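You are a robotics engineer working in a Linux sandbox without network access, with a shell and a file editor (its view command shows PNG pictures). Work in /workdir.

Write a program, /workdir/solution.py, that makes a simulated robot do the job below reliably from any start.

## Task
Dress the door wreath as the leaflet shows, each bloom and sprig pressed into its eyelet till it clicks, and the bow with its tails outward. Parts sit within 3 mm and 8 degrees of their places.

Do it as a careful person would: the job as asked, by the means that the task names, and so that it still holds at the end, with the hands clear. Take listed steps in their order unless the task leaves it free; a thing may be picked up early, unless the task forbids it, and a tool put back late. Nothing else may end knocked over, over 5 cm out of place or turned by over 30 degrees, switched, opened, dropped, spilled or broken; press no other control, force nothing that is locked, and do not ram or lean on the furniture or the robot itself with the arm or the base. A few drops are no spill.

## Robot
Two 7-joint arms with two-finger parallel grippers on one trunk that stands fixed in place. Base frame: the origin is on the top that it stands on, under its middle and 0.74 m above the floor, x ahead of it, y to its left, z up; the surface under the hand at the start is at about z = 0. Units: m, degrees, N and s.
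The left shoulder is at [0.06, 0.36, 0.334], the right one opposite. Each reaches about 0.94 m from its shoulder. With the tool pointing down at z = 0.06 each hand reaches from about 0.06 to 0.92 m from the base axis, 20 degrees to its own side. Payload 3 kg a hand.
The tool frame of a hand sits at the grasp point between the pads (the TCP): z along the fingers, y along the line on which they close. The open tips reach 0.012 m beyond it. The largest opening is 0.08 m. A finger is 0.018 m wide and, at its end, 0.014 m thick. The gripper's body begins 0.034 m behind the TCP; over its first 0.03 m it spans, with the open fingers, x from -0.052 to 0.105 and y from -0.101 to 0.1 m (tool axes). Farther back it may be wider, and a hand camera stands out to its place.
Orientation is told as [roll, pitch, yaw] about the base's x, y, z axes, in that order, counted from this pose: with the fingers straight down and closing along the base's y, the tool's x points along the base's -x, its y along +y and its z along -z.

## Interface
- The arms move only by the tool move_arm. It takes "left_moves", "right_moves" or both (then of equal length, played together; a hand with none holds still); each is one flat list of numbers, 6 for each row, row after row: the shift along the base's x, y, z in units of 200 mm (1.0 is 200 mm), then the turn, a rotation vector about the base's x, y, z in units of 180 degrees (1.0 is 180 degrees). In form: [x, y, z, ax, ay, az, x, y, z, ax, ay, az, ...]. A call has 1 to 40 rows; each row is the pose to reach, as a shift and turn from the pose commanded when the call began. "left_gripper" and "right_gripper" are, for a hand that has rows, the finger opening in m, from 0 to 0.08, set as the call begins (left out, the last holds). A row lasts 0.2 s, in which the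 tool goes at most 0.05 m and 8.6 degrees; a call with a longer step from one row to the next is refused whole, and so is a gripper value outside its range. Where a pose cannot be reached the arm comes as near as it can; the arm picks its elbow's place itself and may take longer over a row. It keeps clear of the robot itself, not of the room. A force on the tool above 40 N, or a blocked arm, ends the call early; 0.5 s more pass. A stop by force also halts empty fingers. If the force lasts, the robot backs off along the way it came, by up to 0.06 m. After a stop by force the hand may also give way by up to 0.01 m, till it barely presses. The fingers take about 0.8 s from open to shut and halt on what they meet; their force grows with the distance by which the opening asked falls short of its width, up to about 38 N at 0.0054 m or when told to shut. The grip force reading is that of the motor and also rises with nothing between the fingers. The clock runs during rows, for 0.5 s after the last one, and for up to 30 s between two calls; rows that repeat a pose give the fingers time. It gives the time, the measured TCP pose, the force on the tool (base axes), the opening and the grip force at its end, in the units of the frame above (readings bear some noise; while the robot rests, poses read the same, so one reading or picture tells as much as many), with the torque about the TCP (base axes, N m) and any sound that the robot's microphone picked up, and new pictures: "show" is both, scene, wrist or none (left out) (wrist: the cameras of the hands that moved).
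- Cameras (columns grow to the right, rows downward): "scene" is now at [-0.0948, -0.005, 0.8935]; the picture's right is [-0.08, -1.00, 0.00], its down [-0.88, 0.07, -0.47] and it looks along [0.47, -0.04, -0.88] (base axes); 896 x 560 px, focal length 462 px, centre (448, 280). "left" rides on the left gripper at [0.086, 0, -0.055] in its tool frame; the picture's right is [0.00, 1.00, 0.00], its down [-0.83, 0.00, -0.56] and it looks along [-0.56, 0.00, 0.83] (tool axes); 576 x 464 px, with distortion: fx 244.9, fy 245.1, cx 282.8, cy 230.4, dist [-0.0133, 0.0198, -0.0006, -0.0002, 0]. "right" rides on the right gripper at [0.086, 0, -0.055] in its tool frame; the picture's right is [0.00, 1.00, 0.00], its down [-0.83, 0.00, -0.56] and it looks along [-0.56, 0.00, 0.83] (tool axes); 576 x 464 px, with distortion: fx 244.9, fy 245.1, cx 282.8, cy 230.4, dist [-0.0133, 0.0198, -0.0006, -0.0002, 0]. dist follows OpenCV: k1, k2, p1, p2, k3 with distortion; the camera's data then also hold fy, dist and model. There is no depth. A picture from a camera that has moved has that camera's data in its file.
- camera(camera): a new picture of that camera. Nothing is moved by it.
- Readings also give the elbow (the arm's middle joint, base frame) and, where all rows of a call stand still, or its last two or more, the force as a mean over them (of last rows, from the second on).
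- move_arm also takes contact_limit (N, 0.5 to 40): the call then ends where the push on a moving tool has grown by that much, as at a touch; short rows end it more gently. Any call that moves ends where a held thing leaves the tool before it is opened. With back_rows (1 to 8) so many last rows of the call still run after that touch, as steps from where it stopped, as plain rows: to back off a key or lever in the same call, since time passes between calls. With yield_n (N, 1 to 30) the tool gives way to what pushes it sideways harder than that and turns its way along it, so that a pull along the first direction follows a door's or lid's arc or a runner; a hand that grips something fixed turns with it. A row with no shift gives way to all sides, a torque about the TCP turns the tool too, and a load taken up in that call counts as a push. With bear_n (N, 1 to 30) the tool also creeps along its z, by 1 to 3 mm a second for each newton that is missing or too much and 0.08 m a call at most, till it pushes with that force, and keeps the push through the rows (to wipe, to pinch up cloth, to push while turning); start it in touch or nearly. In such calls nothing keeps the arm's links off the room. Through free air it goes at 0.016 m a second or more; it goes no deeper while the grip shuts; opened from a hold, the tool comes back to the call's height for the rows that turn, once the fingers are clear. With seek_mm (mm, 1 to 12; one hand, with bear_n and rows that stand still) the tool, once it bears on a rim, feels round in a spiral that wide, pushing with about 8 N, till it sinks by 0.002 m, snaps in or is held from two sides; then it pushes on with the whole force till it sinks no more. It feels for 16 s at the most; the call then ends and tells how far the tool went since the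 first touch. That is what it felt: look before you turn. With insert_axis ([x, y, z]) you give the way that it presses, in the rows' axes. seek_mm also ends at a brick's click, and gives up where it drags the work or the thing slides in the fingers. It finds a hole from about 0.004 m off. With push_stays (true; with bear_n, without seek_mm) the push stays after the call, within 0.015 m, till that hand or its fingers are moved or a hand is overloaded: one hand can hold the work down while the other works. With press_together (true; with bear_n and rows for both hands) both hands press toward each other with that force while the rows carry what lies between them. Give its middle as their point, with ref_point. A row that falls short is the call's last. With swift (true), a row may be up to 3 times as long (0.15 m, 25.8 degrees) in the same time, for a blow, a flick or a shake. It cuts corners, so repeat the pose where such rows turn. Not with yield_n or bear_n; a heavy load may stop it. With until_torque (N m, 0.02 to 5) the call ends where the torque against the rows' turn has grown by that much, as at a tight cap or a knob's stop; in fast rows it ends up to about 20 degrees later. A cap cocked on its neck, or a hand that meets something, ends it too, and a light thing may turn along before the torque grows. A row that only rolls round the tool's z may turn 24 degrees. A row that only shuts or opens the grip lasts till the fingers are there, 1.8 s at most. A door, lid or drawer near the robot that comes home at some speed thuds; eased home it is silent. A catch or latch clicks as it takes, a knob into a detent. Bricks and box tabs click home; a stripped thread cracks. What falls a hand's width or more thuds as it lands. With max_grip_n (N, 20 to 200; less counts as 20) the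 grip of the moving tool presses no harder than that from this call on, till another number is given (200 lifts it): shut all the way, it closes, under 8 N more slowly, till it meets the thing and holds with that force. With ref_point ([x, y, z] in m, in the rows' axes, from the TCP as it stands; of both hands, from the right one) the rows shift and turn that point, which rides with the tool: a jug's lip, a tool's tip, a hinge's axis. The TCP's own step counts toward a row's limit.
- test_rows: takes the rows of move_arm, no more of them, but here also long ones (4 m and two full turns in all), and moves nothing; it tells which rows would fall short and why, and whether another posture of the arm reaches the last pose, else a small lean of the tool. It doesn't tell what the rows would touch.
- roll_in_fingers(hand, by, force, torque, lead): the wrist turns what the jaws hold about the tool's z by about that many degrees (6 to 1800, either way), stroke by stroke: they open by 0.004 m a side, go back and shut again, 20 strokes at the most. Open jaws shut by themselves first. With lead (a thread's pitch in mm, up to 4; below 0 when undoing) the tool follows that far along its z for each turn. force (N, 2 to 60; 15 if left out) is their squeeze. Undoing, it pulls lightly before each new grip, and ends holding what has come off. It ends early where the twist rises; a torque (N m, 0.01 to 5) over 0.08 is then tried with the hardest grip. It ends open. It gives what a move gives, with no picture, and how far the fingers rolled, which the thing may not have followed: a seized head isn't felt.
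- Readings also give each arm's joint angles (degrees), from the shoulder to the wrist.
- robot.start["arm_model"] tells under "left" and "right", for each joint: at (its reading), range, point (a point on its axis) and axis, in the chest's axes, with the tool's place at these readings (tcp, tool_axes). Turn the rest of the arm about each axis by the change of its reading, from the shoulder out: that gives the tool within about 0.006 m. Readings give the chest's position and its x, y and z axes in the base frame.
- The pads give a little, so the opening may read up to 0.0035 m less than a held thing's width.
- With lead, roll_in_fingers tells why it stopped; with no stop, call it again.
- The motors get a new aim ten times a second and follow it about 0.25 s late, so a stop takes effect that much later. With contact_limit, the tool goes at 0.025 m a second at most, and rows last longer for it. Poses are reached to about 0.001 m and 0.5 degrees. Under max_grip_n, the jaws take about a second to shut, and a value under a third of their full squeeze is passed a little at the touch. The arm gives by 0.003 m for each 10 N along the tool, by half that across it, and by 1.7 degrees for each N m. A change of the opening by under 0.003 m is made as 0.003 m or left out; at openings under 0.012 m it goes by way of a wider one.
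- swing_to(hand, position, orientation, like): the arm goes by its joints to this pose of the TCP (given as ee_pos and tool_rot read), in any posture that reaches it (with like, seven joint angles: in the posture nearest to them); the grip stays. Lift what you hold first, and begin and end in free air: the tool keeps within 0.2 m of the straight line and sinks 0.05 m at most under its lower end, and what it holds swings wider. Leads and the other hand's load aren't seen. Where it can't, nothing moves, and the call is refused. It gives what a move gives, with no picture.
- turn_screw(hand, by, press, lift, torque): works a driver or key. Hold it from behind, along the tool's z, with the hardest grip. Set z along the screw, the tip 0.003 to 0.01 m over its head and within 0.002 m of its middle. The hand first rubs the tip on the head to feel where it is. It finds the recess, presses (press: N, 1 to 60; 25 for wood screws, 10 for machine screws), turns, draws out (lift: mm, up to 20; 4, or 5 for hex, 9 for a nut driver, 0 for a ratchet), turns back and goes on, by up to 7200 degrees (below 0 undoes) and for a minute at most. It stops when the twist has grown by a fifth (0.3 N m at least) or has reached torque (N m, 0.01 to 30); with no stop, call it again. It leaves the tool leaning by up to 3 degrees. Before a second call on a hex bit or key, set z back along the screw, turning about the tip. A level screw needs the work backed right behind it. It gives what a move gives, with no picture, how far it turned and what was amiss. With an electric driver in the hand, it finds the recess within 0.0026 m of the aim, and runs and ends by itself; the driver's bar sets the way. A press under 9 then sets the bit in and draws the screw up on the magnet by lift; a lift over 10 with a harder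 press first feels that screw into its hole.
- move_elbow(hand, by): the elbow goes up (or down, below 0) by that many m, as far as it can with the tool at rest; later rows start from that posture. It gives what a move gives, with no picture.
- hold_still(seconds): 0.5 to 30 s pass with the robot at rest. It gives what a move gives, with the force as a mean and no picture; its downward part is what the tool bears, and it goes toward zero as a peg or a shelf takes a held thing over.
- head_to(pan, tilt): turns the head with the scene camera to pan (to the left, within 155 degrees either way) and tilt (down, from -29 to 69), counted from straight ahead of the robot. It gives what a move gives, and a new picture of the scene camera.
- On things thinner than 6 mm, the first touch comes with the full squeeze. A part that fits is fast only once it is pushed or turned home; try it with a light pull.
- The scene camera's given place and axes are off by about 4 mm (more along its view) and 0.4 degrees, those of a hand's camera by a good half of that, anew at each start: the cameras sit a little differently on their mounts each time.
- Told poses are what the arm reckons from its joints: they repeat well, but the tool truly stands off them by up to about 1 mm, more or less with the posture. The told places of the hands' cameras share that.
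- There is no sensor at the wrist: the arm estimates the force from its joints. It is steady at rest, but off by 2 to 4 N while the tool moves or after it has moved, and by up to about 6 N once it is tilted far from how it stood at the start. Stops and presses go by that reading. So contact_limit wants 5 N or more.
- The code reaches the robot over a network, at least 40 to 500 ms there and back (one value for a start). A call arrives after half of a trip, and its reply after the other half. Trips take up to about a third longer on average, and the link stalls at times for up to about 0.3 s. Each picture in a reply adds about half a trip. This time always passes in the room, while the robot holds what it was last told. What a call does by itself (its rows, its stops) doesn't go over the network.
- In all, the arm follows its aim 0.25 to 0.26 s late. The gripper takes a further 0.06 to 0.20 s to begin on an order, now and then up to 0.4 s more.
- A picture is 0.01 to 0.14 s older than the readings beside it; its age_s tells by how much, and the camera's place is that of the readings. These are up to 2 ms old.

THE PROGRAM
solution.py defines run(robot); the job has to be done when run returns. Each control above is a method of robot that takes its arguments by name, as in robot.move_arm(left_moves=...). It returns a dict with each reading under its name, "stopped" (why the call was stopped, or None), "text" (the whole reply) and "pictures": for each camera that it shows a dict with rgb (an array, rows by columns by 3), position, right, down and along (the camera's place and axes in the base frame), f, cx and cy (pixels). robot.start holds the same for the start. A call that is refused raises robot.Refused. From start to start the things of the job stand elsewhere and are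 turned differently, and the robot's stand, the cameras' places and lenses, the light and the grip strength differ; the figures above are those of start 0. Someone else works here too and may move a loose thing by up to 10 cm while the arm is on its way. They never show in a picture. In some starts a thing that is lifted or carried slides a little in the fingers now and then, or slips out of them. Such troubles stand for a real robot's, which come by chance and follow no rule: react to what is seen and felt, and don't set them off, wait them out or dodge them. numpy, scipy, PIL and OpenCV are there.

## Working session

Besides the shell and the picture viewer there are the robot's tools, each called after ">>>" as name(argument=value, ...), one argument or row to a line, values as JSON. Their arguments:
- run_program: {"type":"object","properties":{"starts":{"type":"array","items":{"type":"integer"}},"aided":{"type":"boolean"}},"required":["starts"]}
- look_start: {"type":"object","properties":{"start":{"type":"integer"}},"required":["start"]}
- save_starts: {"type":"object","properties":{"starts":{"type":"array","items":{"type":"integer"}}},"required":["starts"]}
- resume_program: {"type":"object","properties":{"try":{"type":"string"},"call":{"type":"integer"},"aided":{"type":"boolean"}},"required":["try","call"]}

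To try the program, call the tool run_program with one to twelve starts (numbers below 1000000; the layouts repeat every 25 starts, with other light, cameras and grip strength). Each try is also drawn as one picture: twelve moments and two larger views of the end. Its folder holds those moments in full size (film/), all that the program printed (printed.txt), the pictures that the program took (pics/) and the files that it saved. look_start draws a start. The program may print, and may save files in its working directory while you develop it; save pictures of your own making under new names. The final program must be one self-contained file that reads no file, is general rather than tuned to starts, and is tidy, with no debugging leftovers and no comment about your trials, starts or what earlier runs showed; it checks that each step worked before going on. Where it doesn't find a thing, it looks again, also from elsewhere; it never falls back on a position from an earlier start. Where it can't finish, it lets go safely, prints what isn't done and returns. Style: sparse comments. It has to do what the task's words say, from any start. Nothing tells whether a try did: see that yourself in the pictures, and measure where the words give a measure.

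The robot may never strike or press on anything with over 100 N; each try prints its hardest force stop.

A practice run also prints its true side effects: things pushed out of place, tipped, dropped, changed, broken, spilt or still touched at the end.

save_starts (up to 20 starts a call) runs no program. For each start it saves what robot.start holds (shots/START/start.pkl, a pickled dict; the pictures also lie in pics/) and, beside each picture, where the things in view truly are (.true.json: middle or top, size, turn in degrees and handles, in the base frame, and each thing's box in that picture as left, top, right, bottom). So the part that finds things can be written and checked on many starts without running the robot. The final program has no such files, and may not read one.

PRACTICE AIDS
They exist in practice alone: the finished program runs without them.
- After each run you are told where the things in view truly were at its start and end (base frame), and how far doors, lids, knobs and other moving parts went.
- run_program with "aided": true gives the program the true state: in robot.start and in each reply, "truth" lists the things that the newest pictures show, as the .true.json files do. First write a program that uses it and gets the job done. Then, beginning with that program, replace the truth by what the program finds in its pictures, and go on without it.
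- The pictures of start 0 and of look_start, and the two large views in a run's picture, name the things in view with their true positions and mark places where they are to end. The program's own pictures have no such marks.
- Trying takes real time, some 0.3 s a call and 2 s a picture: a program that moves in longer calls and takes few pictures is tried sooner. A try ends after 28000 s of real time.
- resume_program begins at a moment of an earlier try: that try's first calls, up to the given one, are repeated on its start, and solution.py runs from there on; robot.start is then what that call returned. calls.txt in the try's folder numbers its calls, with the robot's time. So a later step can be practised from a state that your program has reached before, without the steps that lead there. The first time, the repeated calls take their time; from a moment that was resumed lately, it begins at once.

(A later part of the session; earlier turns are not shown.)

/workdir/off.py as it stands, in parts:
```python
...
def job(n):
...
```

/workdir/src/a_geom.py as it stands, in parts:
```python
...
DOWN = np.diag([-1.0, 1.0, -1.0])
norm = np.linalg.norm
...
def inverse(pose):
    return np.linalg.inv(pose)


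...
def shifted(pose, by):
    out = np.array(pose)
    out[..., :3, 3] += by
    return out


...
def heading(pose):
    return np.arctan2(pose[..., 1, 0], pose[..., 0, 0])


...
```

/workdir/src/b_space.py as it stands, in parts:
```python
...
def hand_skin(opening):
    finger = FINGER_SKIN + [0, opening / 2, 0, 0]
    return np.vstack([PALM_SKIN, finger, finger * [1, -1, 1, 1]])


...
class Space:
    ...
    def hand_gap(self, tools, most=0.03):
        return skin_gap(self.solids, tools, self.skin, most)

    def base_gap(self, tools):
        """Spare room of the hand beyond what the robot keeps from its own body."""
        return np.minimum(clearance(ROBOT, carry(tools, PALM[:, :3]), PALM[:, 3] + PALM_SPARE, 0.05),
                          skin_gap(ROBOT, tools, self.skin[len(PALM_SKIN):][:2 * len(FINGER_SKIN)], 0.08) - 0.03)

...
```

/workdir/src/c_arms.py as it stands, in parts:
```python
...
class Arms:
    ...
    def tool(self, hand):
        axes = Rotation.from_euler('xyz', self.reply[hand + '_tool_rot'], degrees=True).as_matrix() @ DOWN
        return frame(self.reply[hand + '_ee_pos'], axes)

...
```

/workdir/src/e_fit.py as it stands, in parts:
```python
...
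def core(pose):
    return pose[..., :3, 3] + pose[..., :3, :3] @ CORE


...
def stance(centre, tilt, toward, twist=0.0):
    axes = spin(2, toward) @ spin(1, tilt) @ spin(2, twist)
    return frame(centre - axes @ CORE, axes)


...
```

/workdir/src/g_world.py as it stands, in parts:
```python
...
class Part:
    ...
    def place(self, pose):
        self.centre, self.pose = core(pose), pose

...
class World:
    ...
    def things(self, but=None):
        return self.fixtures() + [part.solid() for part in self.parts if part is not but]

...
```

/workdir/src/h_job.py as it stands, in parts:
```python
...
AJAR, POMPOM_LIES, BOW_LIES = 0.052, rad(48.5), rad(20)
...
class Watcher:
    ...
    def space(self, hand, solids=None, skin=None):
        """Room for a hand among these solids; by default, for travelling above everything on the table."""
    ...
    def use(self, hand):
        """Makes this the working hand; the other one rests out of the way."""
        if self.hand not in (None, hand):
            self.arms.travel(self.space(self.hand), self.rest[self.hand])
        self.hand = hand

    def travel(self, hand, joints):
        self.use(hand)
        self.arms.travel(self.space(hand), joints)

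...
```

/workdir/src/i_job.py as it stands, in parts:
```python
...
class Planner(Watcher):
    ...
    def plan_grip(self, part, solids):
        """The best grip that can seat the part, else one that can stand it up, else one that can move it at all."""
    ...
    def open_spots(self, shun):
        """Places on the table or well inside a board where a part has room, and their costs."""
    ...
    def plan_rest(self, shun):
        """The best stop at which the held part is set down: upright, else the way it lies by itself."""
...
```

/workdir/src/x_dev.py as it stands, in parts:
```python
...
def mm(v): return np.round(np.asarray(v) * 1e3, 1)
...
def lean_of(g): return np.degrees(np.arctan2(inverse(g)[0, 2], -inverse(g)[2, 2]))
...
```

```bash
cd /workdir && cat src/f_find.py; cat K L S off.py m.py dev.py
```

```text
# ---------------------------------------------------------------- finding things on the table

RING_TOP, BOARD_TOP, BOARD_HALF = 0.0203, 0.018, np.array([0.14, 0.102])
CARD = np.array([(0, -.21, .01), (0, .21, .01), (.157, .21, .263), (.157, -.21, .263)])
ORDER = ('bow', 'sprig', 'red rose', 'pompom', 'pink rose')
# The leaflet's pattern, from the bow's slot round either half of the ring; the ring's x points at the slot.
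PATTERN = ('sprig', 'red rose', 'pompom', 'pink rose', 'sprig', 'pink rose', 'pompom', 'red rose')
SEAT_KINDS = ['bow'] + [kind for kind in PATTERN for _ in range(2)]
SEATS = np.array([(0.119, 0, RING_TOP)] + [spin(2, side * rad(31 + 19.867 * k)) @ [0.114 if k % 2 else 0.122, 0, RING_TOP]
                                           for k in range(8) for side in (1, -1)])
Find = namedtuple('Find', 'kind centre strength length')
PITCH = 0.002
XS, YS = np.arange(-0.12, 0.9, PITCH), np.arange(-1.0, 1.0, PITCH)


def placed(spots):
    spots = np.asarray(spots, float)
    return frame(spots * [1, 1, 0], spin(2, spots[..., 2]))


def search(score, *axes):
    """The place (x, y, turn) with the best score, from a grid that is then narrowed."""
    spots, steps = lattice(*axes), np.array([axis[1] - axis[0] if len(axis) > 1 else 0 for axis in axes])
    for _ in range(5):
        scores = np.concatenate([score(placed(spots[i:i + 8000])) for i in range(0, len(spots), 8000)])
        steps = steps / 2
        best, spots = spots[scores.argmax()], spots[scores.argmax()] + lattice(*[range(-2, 3)] * 3) * steps
    return placed(best), scores.max()


def read(chart, points):
    cells = ((points[..., 1::-1] - [YS[0], XS[0]]) / PITCH).astype(np.float32)
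    return cv2.remap(chart, cells, None, cv2.INTER_LINEAR)


def rim(points, count):
    return np.vstack([np.linspace(a, b, count, endpoint=False) for a, b in zip(points, np.roll(points, 1, 0))])


def charts(pictures, height):
    return [picture.sample(plane(XS, YS, height)) for picture in pictures]


def merged(layers):
    """Mean of charts, each with its weights."""
    total = sum(weight for _, weight in layers)
    return np.float32(sum(chart * weight for chart, weight in layers) / np.maximum(total, 0.5))


def find_table(pictures):
    """Lowest and highest x and y of the table's top."""
    wood = merged([((1 - greyness(tone)) * (np.abs(hue(tone)) < 0.15), shown) for tone, shown in charts(pictures, 0.0)])
    solid = cv2.morphologyEx(np.uint8(wood > 0.6), cv2.MORPH_OPEN, np.ones((9, 9)))
    _, labels, stats, _ = cv2.connectedComponentsWithStats(cv2.dilate(solid, np.ones((21, 21))))
    rows, columns = np.nonzero(solid * (labels == 1 + stats[1:, 4].argmax()))
    return np.percentile(np.c_[XS[rows], YS[columns]], (0.3, 99.7), axis=0)


def find_leaflet(picture, table):
    middle = CARD.mean(0)
    inner, outer = (rim(middle + (CARD - middle) * scale, 10) for scale in ([.96, .975, .96], [1.1, 1.06, 1.1]))

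    def paper(poses, points):
        tone, shown = picture.sample(carry(poses, points))
        return greyness(tone) + 2 * np.clip(tone[..., 2], -0.6, 0.6), shown

    def score(poses):
        (inside, a), (outside, b) = paper(poses, inner), paper(poses, outer)
        return (np.clip(inside - outside, -0.6, 0.6) * a * b).mean(1)

    return search(score, np.arange(table[1, 0] - 0.34, table[1, 0] - 0.08, 0.007), np.arange(*table[:, 1], 0.007),
                  rad(np.arange(-9, 10, 3)))[0]


def find_boards(pictures, table):
    grey = merged([(greyness(tone) - 0.5, shown) for tone, shown in charts(pictures, BOARD_TOP)])
    square = np.array([(1, 1, 0), (1, -1, 0), (-1, -1, 0), (-1, 1, 0)])
    inner, outer = (rim(square * np.r_[BOARD_HALF + margin, 0], 6) for margin in (-0.007, 0.007))
    grey, boards = blur(grey, 2.5), []

    def score(poses):
        taken = sum(norm(poses[:, :3, 3] - board[:3, 3], axis=1) < 0.2 for board in boards)
        return (read(grey, carry(poses, inner)) - read(grey, carry(poses, outer))).mean(1) - taken

    for _ in range(2):
        board, fit = search(score, np.arange(0.1, table[1, 0] - 0.1, 0.01), np.arange(*table[:, 1], 0.01),
                            rad(np.arange(-90, 90, 6)))
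        if fit > 0.25:
            boards.append(board)
    return boards


def find_band(pictures):
    """The middle of the ring, from its dark band."""
    light = merged([(np.clip(tone[..., 2], -0.6, 0.2) * (1 - greyness(tone)), shown)
                    for tone, shown in charts(pictures, RING_TOP)])
    band = [circle(radius, 24) for radius in (0.08, 0.1, 0.132, 0.152)]

    def score(poses):
        inner, low, high, outer = (read(light, carry(poses, points)) for points in band)
        return (np.clip(inner - low, -0.3, 0.3) + np.clip(outer - high, -0.3, 0.3)).mean(1)

    return search(score, np.arange(0.1, 0.7, 0.006), np.arange(-0.6, 0.6, 0.006), [0])[0][:3, 3]


def find_ring(pictures, filled, near, play):
    """The ring's pose in each picture, from its holes and the parts on it; all agree on its turn, within the play."""
    free = np.array([seat not in filled for seat in range(len(SEATS))])
    tints = np.array([{'sprig': -1, 'pompom': 0}.get(kind, 1) for kind in SEAT_KINDS]) * ~free

    def scorer(picture):
        (tone, shown), (above, shown_above) = (picture.sample(plane(XS, YS, RING_TOP + z)) for z in (0, 0.013))
        spots = np.clip(np.abs(blur(tone[..., 2], 4.5) - blur(tone[..., 2], 1.6)), 0, 0.3) * shown
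        spots, tint = np.float32(spots - blur(spots, 6)), blur(np.clip(hue(above), -0.4, 0.4) * shown_above, 4)
        return lambda poses: (read(spots, carry(poses, SEATS)) * free + 0.4 * read(tint, carry(poses, SEATS)) * tints).mean(1)

    scores, places = [scorer(picture) for picture in pictures], near[:2, 3, None] + np.arange(-0.018, 0.019, 0.003)
    turn = max(heading(near) + np.arange(-play, play, rad(1.5)),
               key=lambda turn: sum(score(placed(lattice(*places, [turn]))).max() for score in scores))
    return [search(score, *places, turn + rad([-1.5, 0, 1.5]))[0] for score in scores]


def on_board(boards, points, margin=0.0):
    inside = np.zeros(np.shape(points)[:-1], bool)
    for board in boards:
        inside |= (np.abs((points - board[:3, 3]) @ board[:3, :2]) < BOARD_HALF + margin).all(-1)
    return inside


def length_of(layers, i, j):
    """Length of the red patch at a cell, in the picture that shows it shortest."""
    lengths = []
    for red, weight in layers:
        window = np.s_[max(i - 30, 0):i + 31, max(j - 30, 0):j + 31]
        _, labels = cv2.connectedComponents(cv2.dilate(np.uint8(red[window] > 0.3), np.ones((3, 3))))
        label = labels[min(i, 30), min(j, 30)]
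        if weight[i, j] > 0.95 and label:
            lengths.append(max(cv2.minAreaRect(np.argwhere(labels == label).astype(np.float32))[1]) * PITCH)
    return min(lengths, default=0.0)


def find_parts(pictures, table, boards):
    """Kind, centre and strength of everything that looks like a part, the strongest first."""
    disc = cv2.getStructuringElement(cv2.MORPH_ELLIPSE, (15, 15)).astype(np.float32)
    cells = plane(XS, YS, 0.026)
    over_board = on_board(boards, cells, -0.02)
    layers, reds = {'warm': [], 'red': [], 'sprig': [], 'pompom': []}, []
    for picture, (tone, shown) in zip(pictures, charts(pictures, 0.026)):
        def mean(chart):
            return cv2.filter2D(np.float32(chart * shown), -1, disc / disc.sum())

        tint, share = hue(tone), mean(1)
        weight = ramp(share, 0.4, 0.9) * np.maximum(0.55 / norm(cells - picture.pose[:3, 3], axis=-1), 1) ** 2
        rough = np.maximum(ramp(bumps(tone, 1.0), 0.015, 0.05), 0.7 * over_board)
        cream = rough * (1 - greyness(tone)) * ramp(np.abs(blur(tint, 3)), 0.2, 0.1)
        looks = ramp(tint, 0.2, 0.5), ramp(tone[..., 0] + tone[..., 1], 0.4, 0.9), greenness(tone), cream
        for name, chart in zip(layers, looks):
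            layers[name].append((mean(chart) / np.maximum(share, 0.4), weight))
        reds.append((looks[0], share))
    maps = {name: merged(layer) for name, layer in layers.items()}
    inside = ((cells[..., :2] > table[0]) & (cells[..., :2] < table[1] + 0.02)).all(-1)
    found = []
    for name in ('warm', 'sprig', 'pompom'):
        chart = blur(maps[name], 2.5) * inside
        for i, j in np.argwhere((chart == cv2.dilate(chart, np.ones((15, 15)))) & (chart > 0.12)):
            kind = name if name != 'warm' else 'red rose' if maps['red'][i, j] > 0.35 * maps[name][i, j] else 'pink rose'
            found.append(Find(kind, cells[i, j], chart[i, j], length_of(reds, i, j) if kind == 'red rose' else 0))
    return sorted(found, key=lambda find: -find.strength)


def find_eyelets(picture, ring, seats):
    """Pixels of the open eyelets that show, by seat."""
    steps = np.arange(-55, 56) * 0.0002
    radius = np.hypot(*np.meshgrid(steps[30:-30], steps[30:-30])) - 0.0032
    edge = radius * np.exp(-(radius / 0.0006) ** 2)
    edge = np.float32(np.where(edge > 0, edge / edge[edge > 0].sum(), -edge / edge[edge < 0].sum()))
    found = {}
    for seat in set(seats) - {0}:
        sheet = plane(steps, steps, 0.0) + carry(ring, SEATS)[seat]
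        tone, shown = picture.sample(sheet)
        scores = cv2.matchTemplate(np.log(np.exp(tone[..., 2]) + 0.06), edge, cv2.TM_CCORR)
        i, j = np.unravel_index(scores.argmax(), scores.shape)
        disc = np.s_[i + 5:i + 46, j + 5:j + 46]
        if 0 < min(i, j) and max(i, j) < 60 and scores[i, j] > 0.2 and shown[disc].all() and abs(hue(tone[disc]).mean() + 0.2) < 0.35:
            found[seat] = picture.pixels(sheet[i + 25, j + 25])
    return found
#!/bin/bash
# K run start from to : compact log between call numbers
./L $1 $2 | awk -v a=$3 -v b=$4 '{ if (match($0,/^ *#[0-9]+/)) { s=substr($0,RSTART,RLENGTH); gsub(/[ #]/,"",s); n=s+0 } if (n>=a && n<=b) print }' | grep -v "${X:-REFUSED}" | sed -E 's/ \([0-9.]+s\)//; s/ t[0-9]+ / /; s/tip moved \[[^]]*\] core \[[^]]*\] //; s/ q \[.*//; s/\[ +/[/g; s/ +/ /g; s/; the commanded pose.*//; s/.contact_limit.: //'
#!/bin/bash
# L run start [from-line-regex]
grep -v "^  File\|^        \|stopped in row\|^    [a-z~^]" /workdir/runs/$(printf %03d $1)_start$2/dev.txt | cut -c1-${W:-170}
#!/bin/bash
for d in $(ls -d /workdir/runs/$(printf %03d $1)_start* | sort -V); do echo "== ${d##*/} $(grep -c ===== $d/dev.txt) seated; seeks $(grep -c "go {'seek" $d/dev.txt); downs $(grep -c 'set_down (' $d/dev.txt); refused $(grep -c REFUSED $d/dev.txt); $(grep END $d/dev.txt)"; grep "Setback\|Error\|left the tool\|thud" $d/dev.txt | cut -c1-130 | head -${2:-8}; done
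import runpy,sys,time,os,pickle,glob
from mock import Mock
from util import log
import numpy as np
def job(n):
    d=os.getcwd(); os.chdir('/tmp'); G=runpy.run_path('/workdir/solution.py'); os.chdir(d)
    G=G['run'].__globals__
    L=log(glob.glob(f'/workdir/runs/01[67]_start{n}')[0]); T=list({tuple(t['centre']):t for _,o in L for t in o['truth']}.values())
    m=Mock(G,n); J=G['Job'](G['Spy'](m))
    o=dict(L[1][1]); o['pictures']={**o['pictures'],**L[0][1]['pictures']}; m.o=o; J.arms.reply=o
    J.rest={h:J.arms.joints(h) for h in G['HANDS']}; J.arms.aim={h:J.arms.tool(h) for h in G['HANDS']}
    J.survey(); W=J.world
    W.ring=G['find_ring']([J.picture(c) for c in ('scene','left','right')],set(),W.ring,np.pi)[0]
    return G,J,T
from off import *
allfits=pickle.load(open('/workdir/fits.pkl','rb'))
for n in map(int,sys.argv[1:]):
  G,J,T=job(n); globals().update({k:v for k,v in G.items() if k[0]!='_' and k not in('run',)}); W=J.world; m=J.robot.r
  fits=[f for f in allfits if f[0].endswith('start%d'%n)]
  for kind in ORDER:
    for part in sorted([p for p in W.parts if p.kind==kind],key=lambda p:not on_board(W.boards,p.centre,-.012)):
      f=[f for f in fits if norm(core(f[3])-part.centre)<.03 and (f[1]['tilt']>10 or kind=='bow')]
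      ob=on_board(W.boards,part.centre,-.012)
      if ob and kind!='bow': W.parts.remove(part); W.filled.add(W.free(kind)[0]); continue
      tr=min(T,key=lambda t:norm(t['centre']-part.centre)); c=np.array(tr['centre']) if norm(tr['centre']-part.centre)<.03 else part.centre
      part.pose=f[0][3] if f else stance(c*[1,1,0]+[0,0,.025+.006*ob],0,0,np.pi/2*(kind=='bow'))
      if f and kind=='pompom': part.pose=stance(c*[1,1,0]+[0,0,.018],rad(49),np.arctan2(f[0][3][1,2],f[0][3][0,2]))
      if not ob: part.pose[2,3]-=carry(part.pose,OUTLINE[kind])[:,2].min()
      part.place(part.pose); t0=time.time()
      s='%d %s %s t%.0f: '%(n,kind[:4],np.round(part.centre[:2],2),np.degrees(leaning(part.pose))); easy=False
      try:
        pg=J.plan_grip(part,W.things(part))
        if not pg: s+='BLOCKED '; pg=J.plan_grip(part,W.fixtures())
        if not pg: raise Setback('out of reach')
        hand,grip,stop=pg.hand,pg.grip,pg.stop; s+='ROUGH '*(not pg.true)+'%s lean %.0f sl %.0f c %.1f'%(hand[0],lean_of(grip),np.degrees(slant(stop.tool)),stop.cost)
        J.travel(hand,stop.joints); J.held,J.grip=part,grip; W.parts.remove(part)
        pl=pg.true and J.plan_seat(hand,kind,grip,stop.joints)
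        if pl: J.travel(hand,pl[0].joints); W.filled.add(pl[1]); s+=' seat %.1f'%pl[0].cost; easy=stop.cost<6
        else:
            m.o[hand+'_grip_width']=.035; J.arms.reply=m.o; J.lift=lambda:0; J.set_down(); W.parts.remove(part); W.filled.add(W.free(kind)[0]); s+=' down %s tilt %.0f'%(np.round(part.centre[:2],2),np.degrees(leaning(part.pose)))
        J.held=None
      except Setback as x:
        s+=' !!! %s'%x; J.held=None; W.filled.add(W.free(kind)[0])
        if part in W.parts: W.parts.remove(part)
      if not easy: print(s,'%.1fs'%(time.time()-t0),flush=True)
from util import *
import glob
def load(*names):
    G={}
    for n in names: exec(compile(open(f'/workdir/src/{n}.py').read(),n,'exec'),G)
    return G
G=load('a_geom','b_space','c_arms',*[f[13:-3] for f in sorted(glob.glob('/workdir/src/[d-w]_*.py'))]); globals().update({k:v for k,v in G.items() if not k.startswith('__')})
np.set_printoptions(linewidth=200, suppress=True, precision=4)
MOUNT = frame((0.0856, 0, -0.0548), [[0, -0.8267, -0.5626], [1, 0, 0], [0, -0.5626, 0.8267]])
def tool_of(o,h): return frame(o[h+'_ee_pos'],Rotation.from_euler('xyz',o[h+'_tool_rot'],degrees=True).as_matrix()@DOWN)
def pic(o,h,wood=None):
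    p=o['pictures'][h]
    pose=frame(p['position'],np.stack([p['right'],p['down'],p['along']],1)) if h=='scene' else tool_of(o,h)@MOUNT
    cov=robot_covers({k:rad(o[k+'_joint angles']) for k in HANDS},{k:o[k+'_grip_width'] for k in HANDS},h)
    if h!='scene': cov+=finger_covers(tool_of(o,h),o[h+'_grip_width'])
    P=Picture(p,pose,cov,wood); P.rgb=p['rgb']; return P
def rgbat(p,pts): return cv2.remap(p.rgb,p.pixels(pts).astype(np.float32),None,cv2.INTER_LINEAR)
def survey(L): return {'scene':pic(L[0][1],'scene'),'left':pic(L[1][1],'left'),'right':pic(L[1][1],'right')}
def truths(L):
    s={}
    for _,o in L:
        for t in o.get('truth',[]): s[tuple(t['centre'])]=t
    return list(s.values())
def u8(x,s=255): 
    x=np.clip(np.nan_to_num(x)*s,0,255).astype(np.uint8); return x if x.ndim==3 else np.dstack([x]*3)
def kind_of(t,p):
    n=t['name']
    if 'rose' not in n: return [k for k in ('bow','sprig','pompom') if k in n][0]
    g=np.arange(-8,9)*.001; T=p.sample(np.array(t['centre'])+g[None,:,None]*p.pose[:3,0]*1.6+g[:,None,None]*p.pose[:3,1]*1.6)[0]
    return 'red rose' if np.nanpercentile(hue(T),70)>1.45 else 'pink rose'
def show(p,s,pose,n=130):
    steps=(np.arange(-s.half,s.half)+.5)/s.focal
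    pts=s.eye+s.axes[:,2]+steps[None,:,None]*s.axes[:,0]+steps[:,None,None]*s.axes[:,1]
    im=rgbat(p,pts).astype(float); im=u8((im/im.max())**.8)
    im=cv2.resize(im,(n,n),interpolation=cv2.INTER_CUBIC); D=cv2.resize(s.draw(pose),(n,n)); E=cv2.resize(u8(s.seen*s.known+.3*(1-s.known)),(n,n))
    for c,col in enumerate([(255,255,0),(0,255,255),(255,255,255)]):
        cs,_=cv2.findContours((D[...,c]>.5).astype(np.uint8),cv2.RETR_LIST,cv2.CHAIN_APPROX_NONE)
        cv2.drawContours(im,cs,-1,col,1); cv2.drawContours(E,cs,-1,col,1)
    return im,E
def recs(d): return pickle.load(open(d+'/rec.pkl','rb'))
def repic(r):
    data={**r['data'],'rgb':cv2.imdecode(r['data']['rgb'],1)}
    P=Picture(data,r['pose'],[],r['wood']); P.rgb=data['rgb']
    if 'range' in r: P.range=cv2.imdecode(r['range'],-1).astype(np.float32)/1000
    elif r['tool'] is not None: P.cover(finger_covers(r['tool'],r['width']))
    return P
def R(n,s=None): return glob.glob('/workdir/runs/%03d_start%s'%(n,'*' if s is None else s))[0]
def overlay(r,n=200,note=-1,which=2):
    p=repic(r); nt=r['notes'][note]; s=Sight(p,nt[1],core(nt[which]),.062 if nt[1]=='bow' else .044,(),.00045 if nt[0]=='feel' else .0007)
    return list(show(p,s,nt[which],n))
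def masked(r,w=420):
    p=repic(r); im=p.rgb.copy(); im[p.range<8]=im[p.range<8]*.5+np.array([0,0,110]); return cv2.resize(im,(w,int(w*im.shape[0]/im.shape[1])),interpolation=cv2.INTER_AREA)
def at(rs,n): return [i for i,r in enumerate(rs) if r['n']==n]
```

```bash
cd /workdir && X="check_ring" ./K 26 18 190 560 | cut -c1-150 | head -120
```

```text
#193 measure red rose tilt 0 /0 err [-0.5 0.4 -0.6] at [174 325 24] fits [0.92 0.9 ] pic 63
#193 plan_grip right ROUGH lean -29 slant 30 cost 6.9
#196 measure red rose tilt 0 /0 err [-0.5 0.3 -0.6] at [174 325 24] fits [0.92 0.9 0.91] pic 64
 #197 ! move_arm ["right hand out of reach, approached as far as the arm can: row 3 (row 3: the arm would meet the robot's body; short by 0.016 m and 
 go {} ok False off [-0.4 -0.1 15.9] F [0.3 1.1 -1.2] 
#197 measure red rose tilt 0 /0 err [-0.7 0.2 -0.6] at [174 325 24] fits [0.92 0.9 0.92 0.9 ] pic 65
 #198 ! test_rows ["right hand would fall short: row 1, 2, 3, 4 (row 1: the arm would meet the robot's body; short by 0.011 m and 0.0 degrees; no clea
 #200 ! move_arm ["right hand out of reach, approached as far as the arm can: row 1 (row 1: the arm would meet the robot's body; short by 0.004 m and 
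 go {8} ok False off [-2.1 0.6 50. ] F [0.1 1.3 -1.1] 
#200 fit_next: Setback the right hand does not get down to the red rose
#211 survey ring [324.4 27.4] -175.9 red[174 325] pin[164 -272] pom[190 -200] n=12
#211 plan_grip right lean -10 slant 10 cost 1.6
#213 measure red rose tilt 0 at [400 -178 31] fits [0.94] pic 71
#214 measure red rose tilt 0 at [400 -178 31] fits [0.94 0.94] pic 72
#219 feel tilt 1 turn 1.3 fit 0.92 w 35.0 pic 73
#221 feel tilt 1 turn 1.0 fit 0.93 w 35.0 pic 74
#222 feel tilt 0 turn 0.2 fit 0.91 w 35.0 pic 75
 go {7} ok True off [0.3 0.2 1.1] F [-0.1 -1.3 3.3] 
#224 enter True seat 4 depth 3.4 cost 1.5 slant 10
 go {26} ok True off [0.3 0.4 7.2] F [-3.4 -5.6 19. ] snap
#229 press seat 4 red rose ==========
#229 plan_grip left lean -10 slant 10 cost 1.6
#235 measure red rose tilt 0 /0 err [0.7 -0.5 -0.5] at [257 -178 31] fits [0.94] pic 77
#236 measure red rose tilt 0 /0 err [0.8 -0.4 -0.5] at [257 -178 31] fits [0.94 0.94] pic 78
#241 feel tilt 1 /0 err [0.5 0.4 -0.5] turn 0.5 fit 0.94 w 34.2 pic 79
#243 feel tilt 0 /0 err [0.3 0.3 -0.8] turn 0.3 fit 0.94 w 34.2 pic 80
#244 feel tilt 0 /1 err [0. -0.8 -0.9] turn 0.2 fit 0.94 w 34.2 pic 81
 go {7} ok True off [0.2 -0. 1.1] F [0.2 1.2 2.1] 
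#246 enter True seat 3 depth 3.4 cost 1.5 slant 10
 go {26} ok True off [0.1 -0.2 6.5] F [-2.1 5.8 16.5] snap
#251 press seat 3 red rose ==========
#251 plan_grip left lean -10 slant 10 cost 1.8
#253 measure red rose tilt 0 /0 err [0.5 -0.4 -0.5] at [401 371 31] fits [0.95] pic 83
#254 measure red rose tilt 0 /0 err [0.5 -0.5 -0.5] at [401 371 31] fits [0.95 0.93] pic 84
#259 feel tilt 1 /0 err [0.1 0.2 -0.5] turn 0.6 fit 0.93 w 35.0 pic 85
#261 feel tilt 0 /0 err [0.4 -0.1 0.3] turn 0.4 fit 0.93 w 35.0 pic 86
#262 feel tilt 0 /1 err [0.1 -0.6 0.1] turn 0.3 fit 0.93 w 35.0 pic 87
 go {7} ok True off [0.5 -0.1 1.4] F [-1. 1.3 3.3] 
#264 enter True seat 16 depth 3.1 cost 1.6 slant 10
 go {26} ok True off [0.2 -0.2 6.6] F [-4.3 4.5 18.4] snap
#269 press seat 16 red rose ==========
#275 measure red rose tilt 0 /0 err [-0.2 0.3 -0.5] at [174 325 25] fits [0.94 0.9 ] pic 90
#275 plan_grip none
#275 plan_grip right ROUGH lean -26 slant 28 cost 6.6
#275 plan_grip right lean -10 slant 10 cost 1.5
#277 measure pink rose tilt 0 /0 err [-0.8 -1.1 -0.5] at [256 226 31] fits [0.94] pic 91
#278 measure pink rose tilt 0 /0 err [-0.8 -1.2 -0.5] at [256 226 31] fits [0.94 0.93] pic 92
 go {6} ok False off [-0.2 0.3 1.6] F [0.8 0.2 0.1] 
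#290 set_down at [319.8 22.3 24.6] tilt 0
#290 plan_grip right lean -10 slant 10 cost 1.9
#292 measure pompom tilt 0 /0 err [-0.5 -0.8 -0.6] at [256 299 30] fits [0.87] pic 95
#293 measure pompom tilt 0 /0 err [-0.4 -0.9 -0.5] at [256 299 31] fits [0.87 0.78] pic 96
 go {6} ok True off [0. 0.2 1.8] F [-0.7 -0.8 3.9] 
#305 set_down at [440. 282.2 42.8] tilt 0
#305 plan_grip right ROUGH lean -26 slant 29 cost 6.5
#305 make_room done
#308 measure red rose tilt 0 /0 err [-0.6 0.2 -0.5] at [174 325 25] fits [0.93 0.9 0.89] pic 99
 #309 ! move_arm ["right hand out of reach, approached as far as the arm can: row 2 (row 2: the arm would meet the robot's body; short by 0.019 m and 
 go {} ok False off [-0.2 0.2 18.3] F [0.3 -0.2 -1.3] 
#309 measure red rose tilt 1 /0 err [-0.9 0.3 -0.4] at [174 325 25] fits [0.91 0.9 0.89 0.88] pic 100
 #310 ! test_rows ["right hand would fall short: row 1, 2, 3, 4 (row 1: the arm would meet the robot's body; short by 0.012 m and 0.0 degrees; no clea
 #312 ! move_arm ["right hand out of reach, approached as far as the arm can: row 1 (row 1: the arm would meet the robot's body; short by 0.003 m and 
 go {8} ok False off [-1.7 0.4 52.3] F [0.5 -0.1 -1.2] 
#312 fit_next: Setback the right hand does not get down to the red rose
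#323 survey ring [324.9 28.2] -175.9 red[174 325] pin[319 22] pin[164 -272] pom[190 -200] n=9
#328 measure red rose tilt 0 /0 err [-0.4 0.2 -0.6] at [174 325 24] fits [0.92 0.9 ] pic 107
#328 plan_grip right ROUGH lean -28 slant 29 cost 7.1
#330 measure red rose tilt 0 /0 err [-0.8 0.3 -0.7] at [174 325 24] fits [0.91 0.9 0.9 ] pic 108
 #331 ! move_arm ["right hand out of reach, approached as far as the arm can: row 3 (row 3: the arm would meet the robot's body; short by 0.016 m and 
 go {} ok False off [0.4 0.1 16.1] F [0.6 0.1 -1.7] 
#331 measure red rose tilt 0 /0 err [-0.9 0.2 -0.6] at [174 325 24] fits [0.9 0.9 0.9 0.89] pic 109
 #332 ! test_rows ["right hand would fall short: row 1, 2, 3, 4 (row 1: the arm would meet the robot's body; short by 0.012 m and 0.0 degrees; no clea
#337 feel tilt 2 /2 err [-1. -0.7 -0. ] turn 1.9 fit 0.89 w 34.7 pic 110
#337 set_down: Setback no room to set the red rose down
#338 set_down: Setback no room to set the red rose down
 go {6} ok False off [-0.5 -0.2 23.5] F [1. 0.6 -2.6] 
#354 survey ring [324.7 27.7] -175.9 red[174 325] pin[319 22] pin[164 -272] pom[190 -200] n=9
#359 measure red rose tilt 0 /0 err [-0.1 -0.1 -0.6] at [173 324 24] fits [0.92 0.9 ] pic 118
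#359 plan_grip right ROUGH lean -27 slant 27 cost 7.4
#361 measure red rose tilt 0 /0 err [-0.4 -0.3 -0.6] at [173 324 24] fits [0.91 0.9 0.89] pic 119
 #362 ! move_arm ["right hand out of reach, approached as far as the arm can: row 2 (row 2: the arm would meet the robot's body; short by 0.007 m and 
 go {} ok False off [0.3 0.1 20. ] F [-0.8 0.2 -2.2] 
#362 measure red rose tilt 1 /0 err [-0.7 -0.3 -0.6] at [173 324 24] fits [0.91 0.89 0.9 0.88] pic 120
 #363 ! test_rows ["right hand would fall short: row 1, 2, 3, 4 (row 1: the arm would meet the robot's body; short by 0.014 m and 0.0 degrees; no clea
 #364 ! test_rows ["right hand would fall short: row 1, 2, 3, 4 (row 1: the arm would meet the robot's body; short by 0.014 m and 0.0 degrees; another
 #366 ! move_arm ["right hand out of reach, approached as far as the arm can: row 1 (row 1: the arm would meet the robot's body; short by 0.004 m and 
 go {8} ok False off [-3.1 1.2 55.2] F [-0.8 0.2 -2.1] 
#366 fit_next: Setback the right hand does not get down to the red rose
#393 survey ring [324.6 27.8] -175.9 red[173 324] pin[164 -272] pin[319 22] pom[190 -200] n=9
#400 measure red rose tilt 0 /0 err [-0.1 -0.3 -0.5] at [173 324 25] fits [0.94 0.9 ] pic 132
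#400 plan_grip right ROUGH lean 46 slant 47 cost 7.3
 #402 REFUSED swing_to it found no way there; nothing moved [62. 56. 12. 70. 32. 79. 39.]
 #404 REFUSED swing_to it found no way there; nothing moved [62. 56. 12. 70. 32. 79. 39.]
 #406 REFUSED swing_to it found no way there; nothing moved [62. 56. 12. 70. 32. 79. 39.]
 #408 REFUSED swing_to it found no way there; nothing moved [62. 56. 12. 70. 32. 79. 39.]
 #410 REFUSED swing_to it found no way there; nothing moved [62. 56. 12. 70. 32. 79. 39.]
#410 fit_next: Setback the right arm refused its way
#422 survey ring [324.6 27.5] -175.9 red[173 324] pin[319 22] pin[164 -272] pom[190 -200] n=9
#427 measure red rose tilt 0 /0 err [-0.3 -0.2 -0.5] at [173 324 25] fits [0.91 0.9 ] pic 139
#427 plan_grip right ROUGH lean -27 slant 28 cost 7.6
#429 measure red rose tilt 1 /0 err [-0.6 -0.3 -0.5] at [173 324 25] fits [0.91 0.9 0.88] pic 140
#430 measure red rose tilt 0 /0 err [-0.8 -0.4 -0.5] at [173 324 25] fits [0.9 0.9 0.89 0.87] pic 141
#435 feel tilt 1 /0 err [-1.6 -0.9 0.6] turn 1.0 fit 0.88 w 34.2 pic 142
#435 set_down: Setback no room to set the red rose down
#436 set_down: Setback no room to set the red rose down
 go {6} ok False off [1.1 0. 20.8] F [-0.6 -0.7 -0.7] 
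#452 survey ring [324.6 27.7] -175.9 red[174 324] pin[319 22] pin[164 -272] pom[190 -200] n=9
#457 measure red rose tilt 0 /0 err [-0.4 0.3 -0.6] at [173 325 24] fits [0.92 0.9 ] pic 150
#457 plan_grip right ROUGH lean 45 slant 46 cost 7.5
 #459 REFUSED swing_to it found no way there; nothing moved [60. 40. 17. 102. 61. 37. 75.]
 #461 REFUSED swing_to it found no way there; nothing moved [60. 40. 17. 102. 61. 37. 75.]
 #463 REFUSED swing_to it found no way there; nothing moved [60. 40. 17. 102. 61. 37. 75.]
 #465 REFUSED swing_to it found no way there; nothing moved [60. 40. 17. 102. 61. 37. 75.]
 #467 REFUSED swing_to it found no way there; nothing moved [60. 40. 17. 102. 61. 37. 75.]
 #469 REFUSED swing_to it found no way there; nothing moved [60. 40. 17. 102. 61. 37. 75.]
 #471 REFUSED swing_to it found no way there; nothing moved [60. 40. 17. 102. 61. 37. 75.]
#471 fit_next: Setback the right arm refused its way
#499 survey ring [324.7 27.8] -175.9 red[173 325] pin[164 -272] pin[319 22] pom[190 -200] n=9
#506 measure red rose tilt 0 /0 err [-0.2 0.2 -0.5] at [173 325 25] fits [0.95 0.9 ] pic 162
#506 plan_grip right ROUGH lean 48 slant 49 cost 7.8
```

```bash
cd /workdir && X="check_ring\|REFUSED" ./K 26 18 506 570 | cut -c1-150 | head -30; echo; X="REFUSED" ./K 26 5 25 225 | cut -c1-130 | grep -v "go {6}" | head -90
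```

```text
#506 measure red rose tilt 0 /0 err [-0.2 0.2 -0.5] at [173 325 25] fits [0.95 0.9 ] pic 162
#506 plan_grip right ROUGH lean 48 slant 49 cost 7.8
#516 fit_next: Setback the right arm refused its way
#528 survey ring [324.8 27.8] -176.0 red[173 325] pin[319 22] pin[164 -272] pom[190 -200] n=9
#533 measure red rose tilt 0 /0 err [-0.3 0.1 -0.5] at [173 325 25] fits [0.91 0.89] pic 169
#533 plan_grip right ROUGH lean -27 slant 28 cost 7.6
#536 measure red rose tilt 0 /0 err [-0.7 -0. -0.5] at [173 325 25] fits [0.91 0.89 0.89] pic 170
#537 measure red rose tilt 1 /0 err [-0.9 -0.1 -0.4] at [173 324 25] fits [0.9 0.89 0.89 0.87] pic 171
#542 feel tilt 1 /0 err [-1.3 -0.9 -0.2] turn 0.3 fit 0.88 w 34.2 pic 172
#542 set_down: Setback no room to set the red rose down
 go {6} ok False off [0.3 -0.3 1.7] F [1.4 1.1 -1. ] 
#552 set_down at [160.3 181.7 18.6] tilt 47
#562 survey ring [324.8 27.7] -175.9 red[160 181] pin[319 22] pin[164 -272] pom[190 -200] n=9
#566 measure red rose tilt 66 /69 err [-0.6 0.4 -2.2] at [157 176 15] fits [0.82 0.9 ] pic 180
#566 plan_grip left lean -25 slant 42 cost 5.7

#26 calibrate x [1.8 2.5 -3. 0.6 -3.1 3.3 -2.2 -3.3 -1.5 0.3 -1.5 -0.2 0.3 3.4 -3.5] px 0.26 n 81
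#30 measure bow tilt 0 /0 err [-0.2 -1.1 0.4] at [427 59 30] fits [0.94 0.93] pic 11
#30 plan_grip left lean 20 slant 20 cost 3.4
#36 measure bow tilt 0 /0 err [0.1 -0.6 0.3] at [428 59 30] fits [0.93 0.92 0.91] pic 12
#37 measure bow tilt 0 /0 err [0.1 -0.3 0.3] at [428 60 30] fits [0.91 0.91 0.93 0.91] pic 13
#42 feel tilt 0 /0 err [0.4 0. 0.2] turn 0.5 fit 0.95 w 70.1 pic 14
#45 feel tilt 0 /0 err [0.3 0. -0.4] turn 0.1 fit 0.94 w 70.1 pic 15
#45 check_ring n 0 seat 0 moved [0. 0.]
#45 enter: Setback the ring is not where it was
#54 set_down at [300.3 -238.2 23.8] tilt 20
#62 check_ring n 14 seat 0 moved [0.4 0. ]
#64 survey ring [300.6 -229.7] 177.8 bow[300 -238] pin[136 -566] spr[342 -626] spr[412 -50] pom[134 -482] pom[62 72] n=17
#68 measure bow tilt 20 at [300 -238 23] fits [0.93 0.92] pic 23
#68 plan_grip left lean -10 slant 10 cost 1.2
#70 measure bow tilt 20 at [300 -238 23] fits [0.93 0.92 0.93] pic 24
#71 measure bow tilt 20 at [300 -238 23] fits [0.93 0.92 0.93 0.93] pic 25
#76 feel tilt 20 turn 0.6 fit 0.91 w 70.0 pic 26
#83 set_down at [300.1 -237.9 24.1] tilt 20
#87 measure bow tilt 21 at [300 -238 24] fits [0.93 0.93] pic 29
#87 plan_grip left lean -10 slant 11 cost 1.2
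#89 measure bow tilt 21 at [300 -238 23] fits [0.93 0.93 0.93] pic 30
#90 measure bow tilt 21 at [300 -238 23] fits [0.93 0.93 0.93 0.93] pic 31
#95 feel tilt 21 turn 0.5 fit 0.91 w 70.0 pic 32
#102 set_down at [300.1 -238.1 23.8] tilt 20
#106 measure bow tilt 20 at [300 -238 23] fits [0.93 0.92] pic 35
#106 plan_grip left lean -10 slant 10 cost 1.2
#108 measure bow tilt 20 at [300 -238 23] fits [0.93 0.92 0.93] pic 36
#109 measure bow tilt 20 at [300 -238 23] fits [0.93 0.92 0.93 0.93] pic 37
#114 feel tilt 20 turn 0.6 fit 0.91 w 70.0 pic 38
#121 set_down at [299.7 -238.6 24.1] tilt 20
#125 measure bow tilt 21 at [299 -238 23] fits [0.93 0.94] pic 41
#125 plan_grip left lean -10 slant 11 cost 1.2
#127 measure bow tilt 20 at [299 -238 23] fits [0.93 0.94 0.93] pic 42
#128 measure bow tilt 20 at [299 -238 23] fits [0.93 0.94 0.93 0.93] pic 43
#133 feel tilt 20 turn 0.5 fit 0.91 w 70.0 pic 44
#140 set_down at [300.1 -238. 24.3] tilt 20
#144 measure bow tilt 20 at [299 -238 23] fits [0.93 0.95] pic 47
#144 plan_grip left lean -10 slant 10 cost 1.2
#146 measure bow tilt 20 at [299 -238 23] fits [0.93 0.94 0.93] pic 48
#147 measure bow tilt 20 at [299 -238 23] fits [0.93 0.94 0.93 0.93] pic 49
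#152 feel tilt 20 turn 0.3 fit 0.91 w 70.0 pic 50
#159 set_down at [300.1 -237.6 24.4] tilt 20
#159 fit_next: Setback the bow does not go in
#168 check_ring n 14 seat 0 moved [0.2 0.1]
#170 survey ring [300.8 -229.6] 177.8 bow[306 -222] pin[136 -566] spr[412 -50] spr[342 -626] pom[62 72] pom[134 -482] n=17
#174 measure bow tilt 21 at [299 -237 23] fits [0.92 0.95] pic 58
#174 plan_grip left lean -10 slant 11 cost 1.3
#176 measure bow tilt 20 at [299 -237 23] fits [0.92 0.95 0.92] pic 59
#177 measure bow tilt 20 at [299 -237 23] fits [0.92 0.95 0.92 0.93] pic 60
#182 feel tilt 20 turn 0.3 fit 0.91 w 70.0 pic 61
#184 feel tilt 0 turn 0.3 fit 0.90 w 70.0 pic 62
#184 check_ring n 4 seat 0 moved [0.1 -1.3]
#185 feel tilt 0 turn 0.2 fit 0.90 w 70.0 pic 63
#185 check_ring n 4 seat 0 moved [-0.1 0.1]
 go {7} ok False off [0.7 0. 2.3] F [-1.3 -1.1 1.9] 
#187 enter True seat 0 depth 2.2 cost 4.2 slant 10
 go {26} ok False off [0. -0.6 7.1] F [-1.1 1.7 2. ] snap
#192 check_ring n 5 seat 0 moved [0. -0.3]
#192 press seat 0 bow ==========
#196 measure sprig tilt 53 /53 err [0.4 0.5 -1.1] at [420 -59 15] fits [0.8 0.81] pic 66
#196 plan_grip left ROUGH lean -55 slant 14 cost 3.6
#198 measure sprig tilt 54 /53 err [0.6 0.6 -1.1] at [420 -59 15] fits [0.8 0.81 0.76] pic 67
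#199 measure sprig tilt 53 /53 err [0.8 0.4 -1.1] at [420 -59 15] fits [0.79 0.81 0.76 0.71] pic 68
#204 feel tilt 53 /54 err [-0.1 0.6 1.4] turn 1.4 fit 0.87 w 33.1 pic 69
#211 set_down at [300.3 -237.9 18.6] tilt 49
#215 measure sprig tilt 53 /53 err [1.3 0.2 -1.1] at [300 -240 15] fits [0.76 0.78] pic 72
#215 plan_grip left lean -15 slant 38 cost 2.9
#218 measure sprig tilt 52 /53 err [1. 0.2 -1.5] at [300 -240 15] fits [0.76 0.79 0.82] pic 73
#219 measure sprig tilt 53 /53 err [1. 0.2 -1.5] at [300 -240 15] fits [0.76 0.79 0.83 0.83] pic 74
#224 feel tilt 53 /53 err [0.9 -0.4 -1.6] turn 1.3 fit 0.88 w 33.7 pic 75
```

```bash
cd /workdir && cat mock.py; ./S 26 6
```

```text
import pickle, numpy as np
class Mock:
    class Refused(Exception): pass
    def __init__(s,G,n=0):
        s.G=G; s.start=pickle.load(open(f'/workdir/shots/{n}/start.pkl','rb')); s.o=dict(s.start); s.calls=0
    def set(s,h,q):
        G=s.G;T=G['links'](h,q)[6]; s.o=dict(s.o); s.calls+=1
        s.o[h+'_joint angles']=np.degrees(q).tolist(); s.o[h+'_ee_pos']=T[:3,3].tolist()
        s.o[h+'_tool_rot']=G['Rotation'].from_matrix(T[:3,:3]@G['DOWN']).as_euler('xyz',degrees=True).tolist(); s.o['time']+=1
    def swing_to(s,hand,position,orientation,like): s.set(hand,np.radians(like)); return s.o
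    def move_arm(s,**k):
        G=s.G
        for h in('left','right'):
            if h+'_moves' in k:
                q=np.radians(s.o[h+'_joint angles']);T=G['links'](h,q)[6]
                for r in np.reshape(k[h+'_moves'],(-1,6)):
                    g=G['frame'](T[:3,3]+r[:3]*.2,G['rotation'](r[3:]*np.pi)@T[:3,:3]);p=G['follow'](h,q,g,1)
                    if p is None: print('mock: short');break
                    q=p[-1]
                s.set(h,q)
                if h+'_gripper' in k: s.o[h+'_grip_width']=k[h+'_gripper']
        return s.o
    def test_rows(s,**k): return {'text':'every row is in reach'}
    def camera(s,**k): return s.o
    def head_to(s,**k): return s.o
    def hold_still(s,**k): return s.o
== 026_start0 17 seated; seeks 1; downs 4; refused 0; END t 933.8 calls 485
== 026_start2 17 seated; seeks 2; downs 0; refused 6; END t 698.6 calls 394
== 026_start3 17 seated; seeks 0; downs 0; refused 1; END t 680.5 calls 390
== 026_start4 17 seated; seeks 3; downs 4; refused 3; END t 810.9 calls 459
== 026_start5 17 seated; seeks 1; downs 8; refused 7; END t 1286.4 calls 617
#45 t116 enter: Setback the ring is not where it was
#159 t373 fit_next: Setback the bow does not go in
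== 026_start6 17 seated; seeks 0; downs 1; refused 4; END t 815.0 calls 411
== 026_start9 17 seated; seeks 4; downs 2; refused 2; END t 797.5 calls 437
== 026_start11 17 seated; seeks 1; downs 4; refused 5; END t 923.8 calls 509
== 026_start13 17 seated; seeks 1; downs 3; refused 1; END t 965.6 calls 484
   #39 ! move_arm ['stopped in row 4 (left hand): the held thing left the tool; the commanded pose is now the measured one']
#43 t115 set_down: Setback the bow is not in the fingers
   #95 ! swing_to ['heard: thud']
== 026_start18 17 seated; seeks 2; downs 6; refused 17; END t 1546.1 calls 772
#200 t432 fit_next: Setback the right hand does not get down to the red rose
#312 t648 fit_next: Setback the right hand does not get down to the red rose
#337 t700 set_down: Setback no room to set the red rose down
#338 t703 set_down: Setback no room to set the red rose down
#366 t763 fit_next: Setback the right hand does not get down to the red rose
#410 t851 fit_next: Setback the right arm refused its way
== 026_start19 17 seated; seeks 5; downs 5; refused 1; END t 1030.4 calls 544
== 026_start21 17 seated; seeks 2; downs 6; refused 6; END t 941.5 calls 535
```

```bash
cd /workdir && cat > t.py <<'E'
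from off import *
G,J,T=job(18); globals().update({k:v for k,v in G.items() if k[0]!='_' and k not in('run',)}); W=J.world; m=J.robot.r
print([np.round(b[:2,3],3) for b in W.boards],[np.degrees(heading(b)).round() for b in W.boards],W.table)
part=min(W.parts,key=lambda p:norm(p.centre[:2]-[.174,.325]))
part.place(stance(np.array([.174,.325,.025]),0,0))
for f in range(4):
    part.failures=f
    pg=J.plan_grip(part,W.things(part))
    if not pg: print('none'); continue
    print(pg.hand,lean_of(pg.grip),np.degrees(Rotation.from_matrix(pg.stop.tool[:3,:3]@DOWN).as_euler('xyz')).round(),mm(core(inverse(pg.grip))),np.degrees(pg.stop.joints).round())
    sp=J.space(pg.hand,W.things(part),hand_skin(AJAR))
    print(' base gap by height',mm(sp.base_gap(shifted(np.array([pg.stop.tool]*9),np.arange(9)[:,None]*.01*Z))), 'hand gap',mm(sp.hand_gap(pg.stop.tool)))
    J.travel(pg.hand,pg.stop.joints); J.held,J.grip=part,pg.grip; W.parts.remove(part)
    print(J.open_spots(None)[0][:,:].round(2).tolist())
    bs=J.best_stop
    def spy(space,tools,costs,near=None):
        print('  finite',np.isfinite(costs).sum(),np.sort(costs)[:3]); return bs(space,tools,costs,near)
    J.best_stop=spy
    print(J.plan_rest(None)); J.best_stop=bs
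    J.held=None; W.parts.append(part); J.use(None)
E
python t.py
```

```text
[array([ 0.361, -0.249]), array([0.361, 0.297])] [np.float64(0.0), np.float64(0.0)] [[-0.062 -0.626]
 [ 0.724  0.67 ]]
right -25.613235030484592 [ -12.  -25. -169.] [-3.8  0.3 12.9] [  30.   63.   57.   91.  -28.   50. -102.]
 base gap by height [ 0.5  0.5  0.5  1.1  2.8  5.6  9.4 10.8 10.8] hand gap 3.7
[[0.32, 0.02, 0.0], [0.28, 0.48, 0.0], [0.3, 0.48, 0.0], [0.32, 0.48, 0.0], [0.28, 0.52, 0.0], [0.4, 0.5, 0.0], [0.34, 0.52, 0.0], [0.44, 0.5, 0.0], [0.38, 0.52, 0.0], [0.4, 0.52, 0.0]]
  finite 11055 [4.4348 4.4348 4.4348]
Stop(cost=np.float64(5.379521621719339), tool=array([[ 0.4698, -0.866 ,  0.171 ,  0.3199],
       [-0.8138, -0.5   , -0.2962,  0.0249],
       [ 0.342 ,  0.    , -0.9397,  0.0305],
       [ 0.    ,  0.    ,  0.    ,  1.    ]]), joints=array([ 0.8565,  0.2619,  0.1878,  2.3717, -0.5193,  0.7626, -0.6283]), index=np.int64(1164))
right -28.672252348737793 [ -11.  -28. -171.] [-1.5 -0.4 13.2] [  32.   61.   54.   90.  -20.   51. -105.]
 base gap by height [2.  2.  2.  2.6 4.5 7.3 9.9 9.9 9.9] hand gap 3.9
[[0.32, 0.02, 0.0], [0.28, 0.48, 0.0], [0.3, 0.48, 0.0], [0.32, 0.48, 0.0], [0.28, 0.52, 0.0], [0.4, 0.5, 0.0], [0.34, 0.52, 0.0], [0.34, 0.02, 0.0], [0.38, 0.52, 0.0], [0.4, 0.52, 0.0]]
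  finite 10858 [4.2534 4.2534 4.2534]
Stop(cost=np.float64(5.2358105735474805), tool=array([[ 0.7198, -0.6428,  0.262 ,  0.3173],
       [-0.604 , -0.766 , -0.2198,  0.0257],
       [ 0.342 ,  0.    , -0.9397,  0.0291],
       [ 0.    ,  0.    ,  0.    ,  1.    ]]), joints=array([ 0.902 ,  0.2323,  0.1392,  2.4379, -0.6598,  0.6424, -0.8378]), index=np.int64(1239))
right -29.202315358971124 [ -11.  -29. -168.] [ 1.  -0.5 11.1] [  32.   61.   54.   89.  -19.   53. -108.]
 base gap by height [0.5 0.5 0.5 1.1 2.8 5.1 5.1 5.1 5.1] hand gap 2.3
[[0.32, 0.02, 0.0], [0.28, 0.48, 0.0], [0.16, 0.16, 0.0], [0.32, 0.48, 0.0], [0.28, 0.52, 0.0], [0.4, 0.5, 0.0], [0.34, 0.52, 0.0], [0.34, 0.02, 0.0], [0.38, 0.52, 0.0], [0.4, 0.52, 0.0]]
  finite 10305 [4.3594 4.3594 4.3594]
Stop(cost=np.float64(5.354089876363393), tool=array([[ 0.7198, -0.6428,  0.262 ,  0.316 ],
       [-0.604 , -0.766 , -0.2198,  0.0267],
       [ 0.342 ,  0.    , -0.9397,  0.0261],
       [ 0.    ,  0.    ,  0.    ,  1.    ]]), joints=array([ 0.9441,  0.2394,  0.1003,  2.4368, -0.6524,  0.6334, -0.8378]), index=np.int64(1239))
right -28.89417201854068 [  -8.  -29. -172.] [-2.2  0.1 13.4] [  32.   63.   55.   87.  -23.   55. -102.]
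 base gap by height [ 1.1  1.1  1.1  1.8  3.7  6.6 10.6 11.  11. ] hand gap 3.6
[[0.32, 0.02, 0.0], [0.28, 0.48, 0.0], [0.3, 0.48, 0.0], [0.32, 0.48, 0.0], [0.28, 0.52, 0.0], [0.4, 0.5, 0.0], [0.34, 0.52, 0.0], [0.44, 0.5, 0.0], [0.38, 0.52, 0.0], [0.4, 0.52, 0.0]]
  finite 10912 [4.2325 4.2325 4.2325]
Stop(cost=np.float64(5.219518286255593), tool=array([[-0.4698, -0.866 , -0.171 ,  0.3213],
       [-0.8138,  0.5   , -0.2962,  0.0261],
       [ 0.342 ,  0.    , -0.9397,  0.0296],
       [ 0.    ,  0.    ,  0.    ,  1.    ]]), joints=array([ 0.8317,  0.3233,  0.1494,  2.2517, -0.0875,  0.9207,  0.    ]), index=np.int64(939))
```

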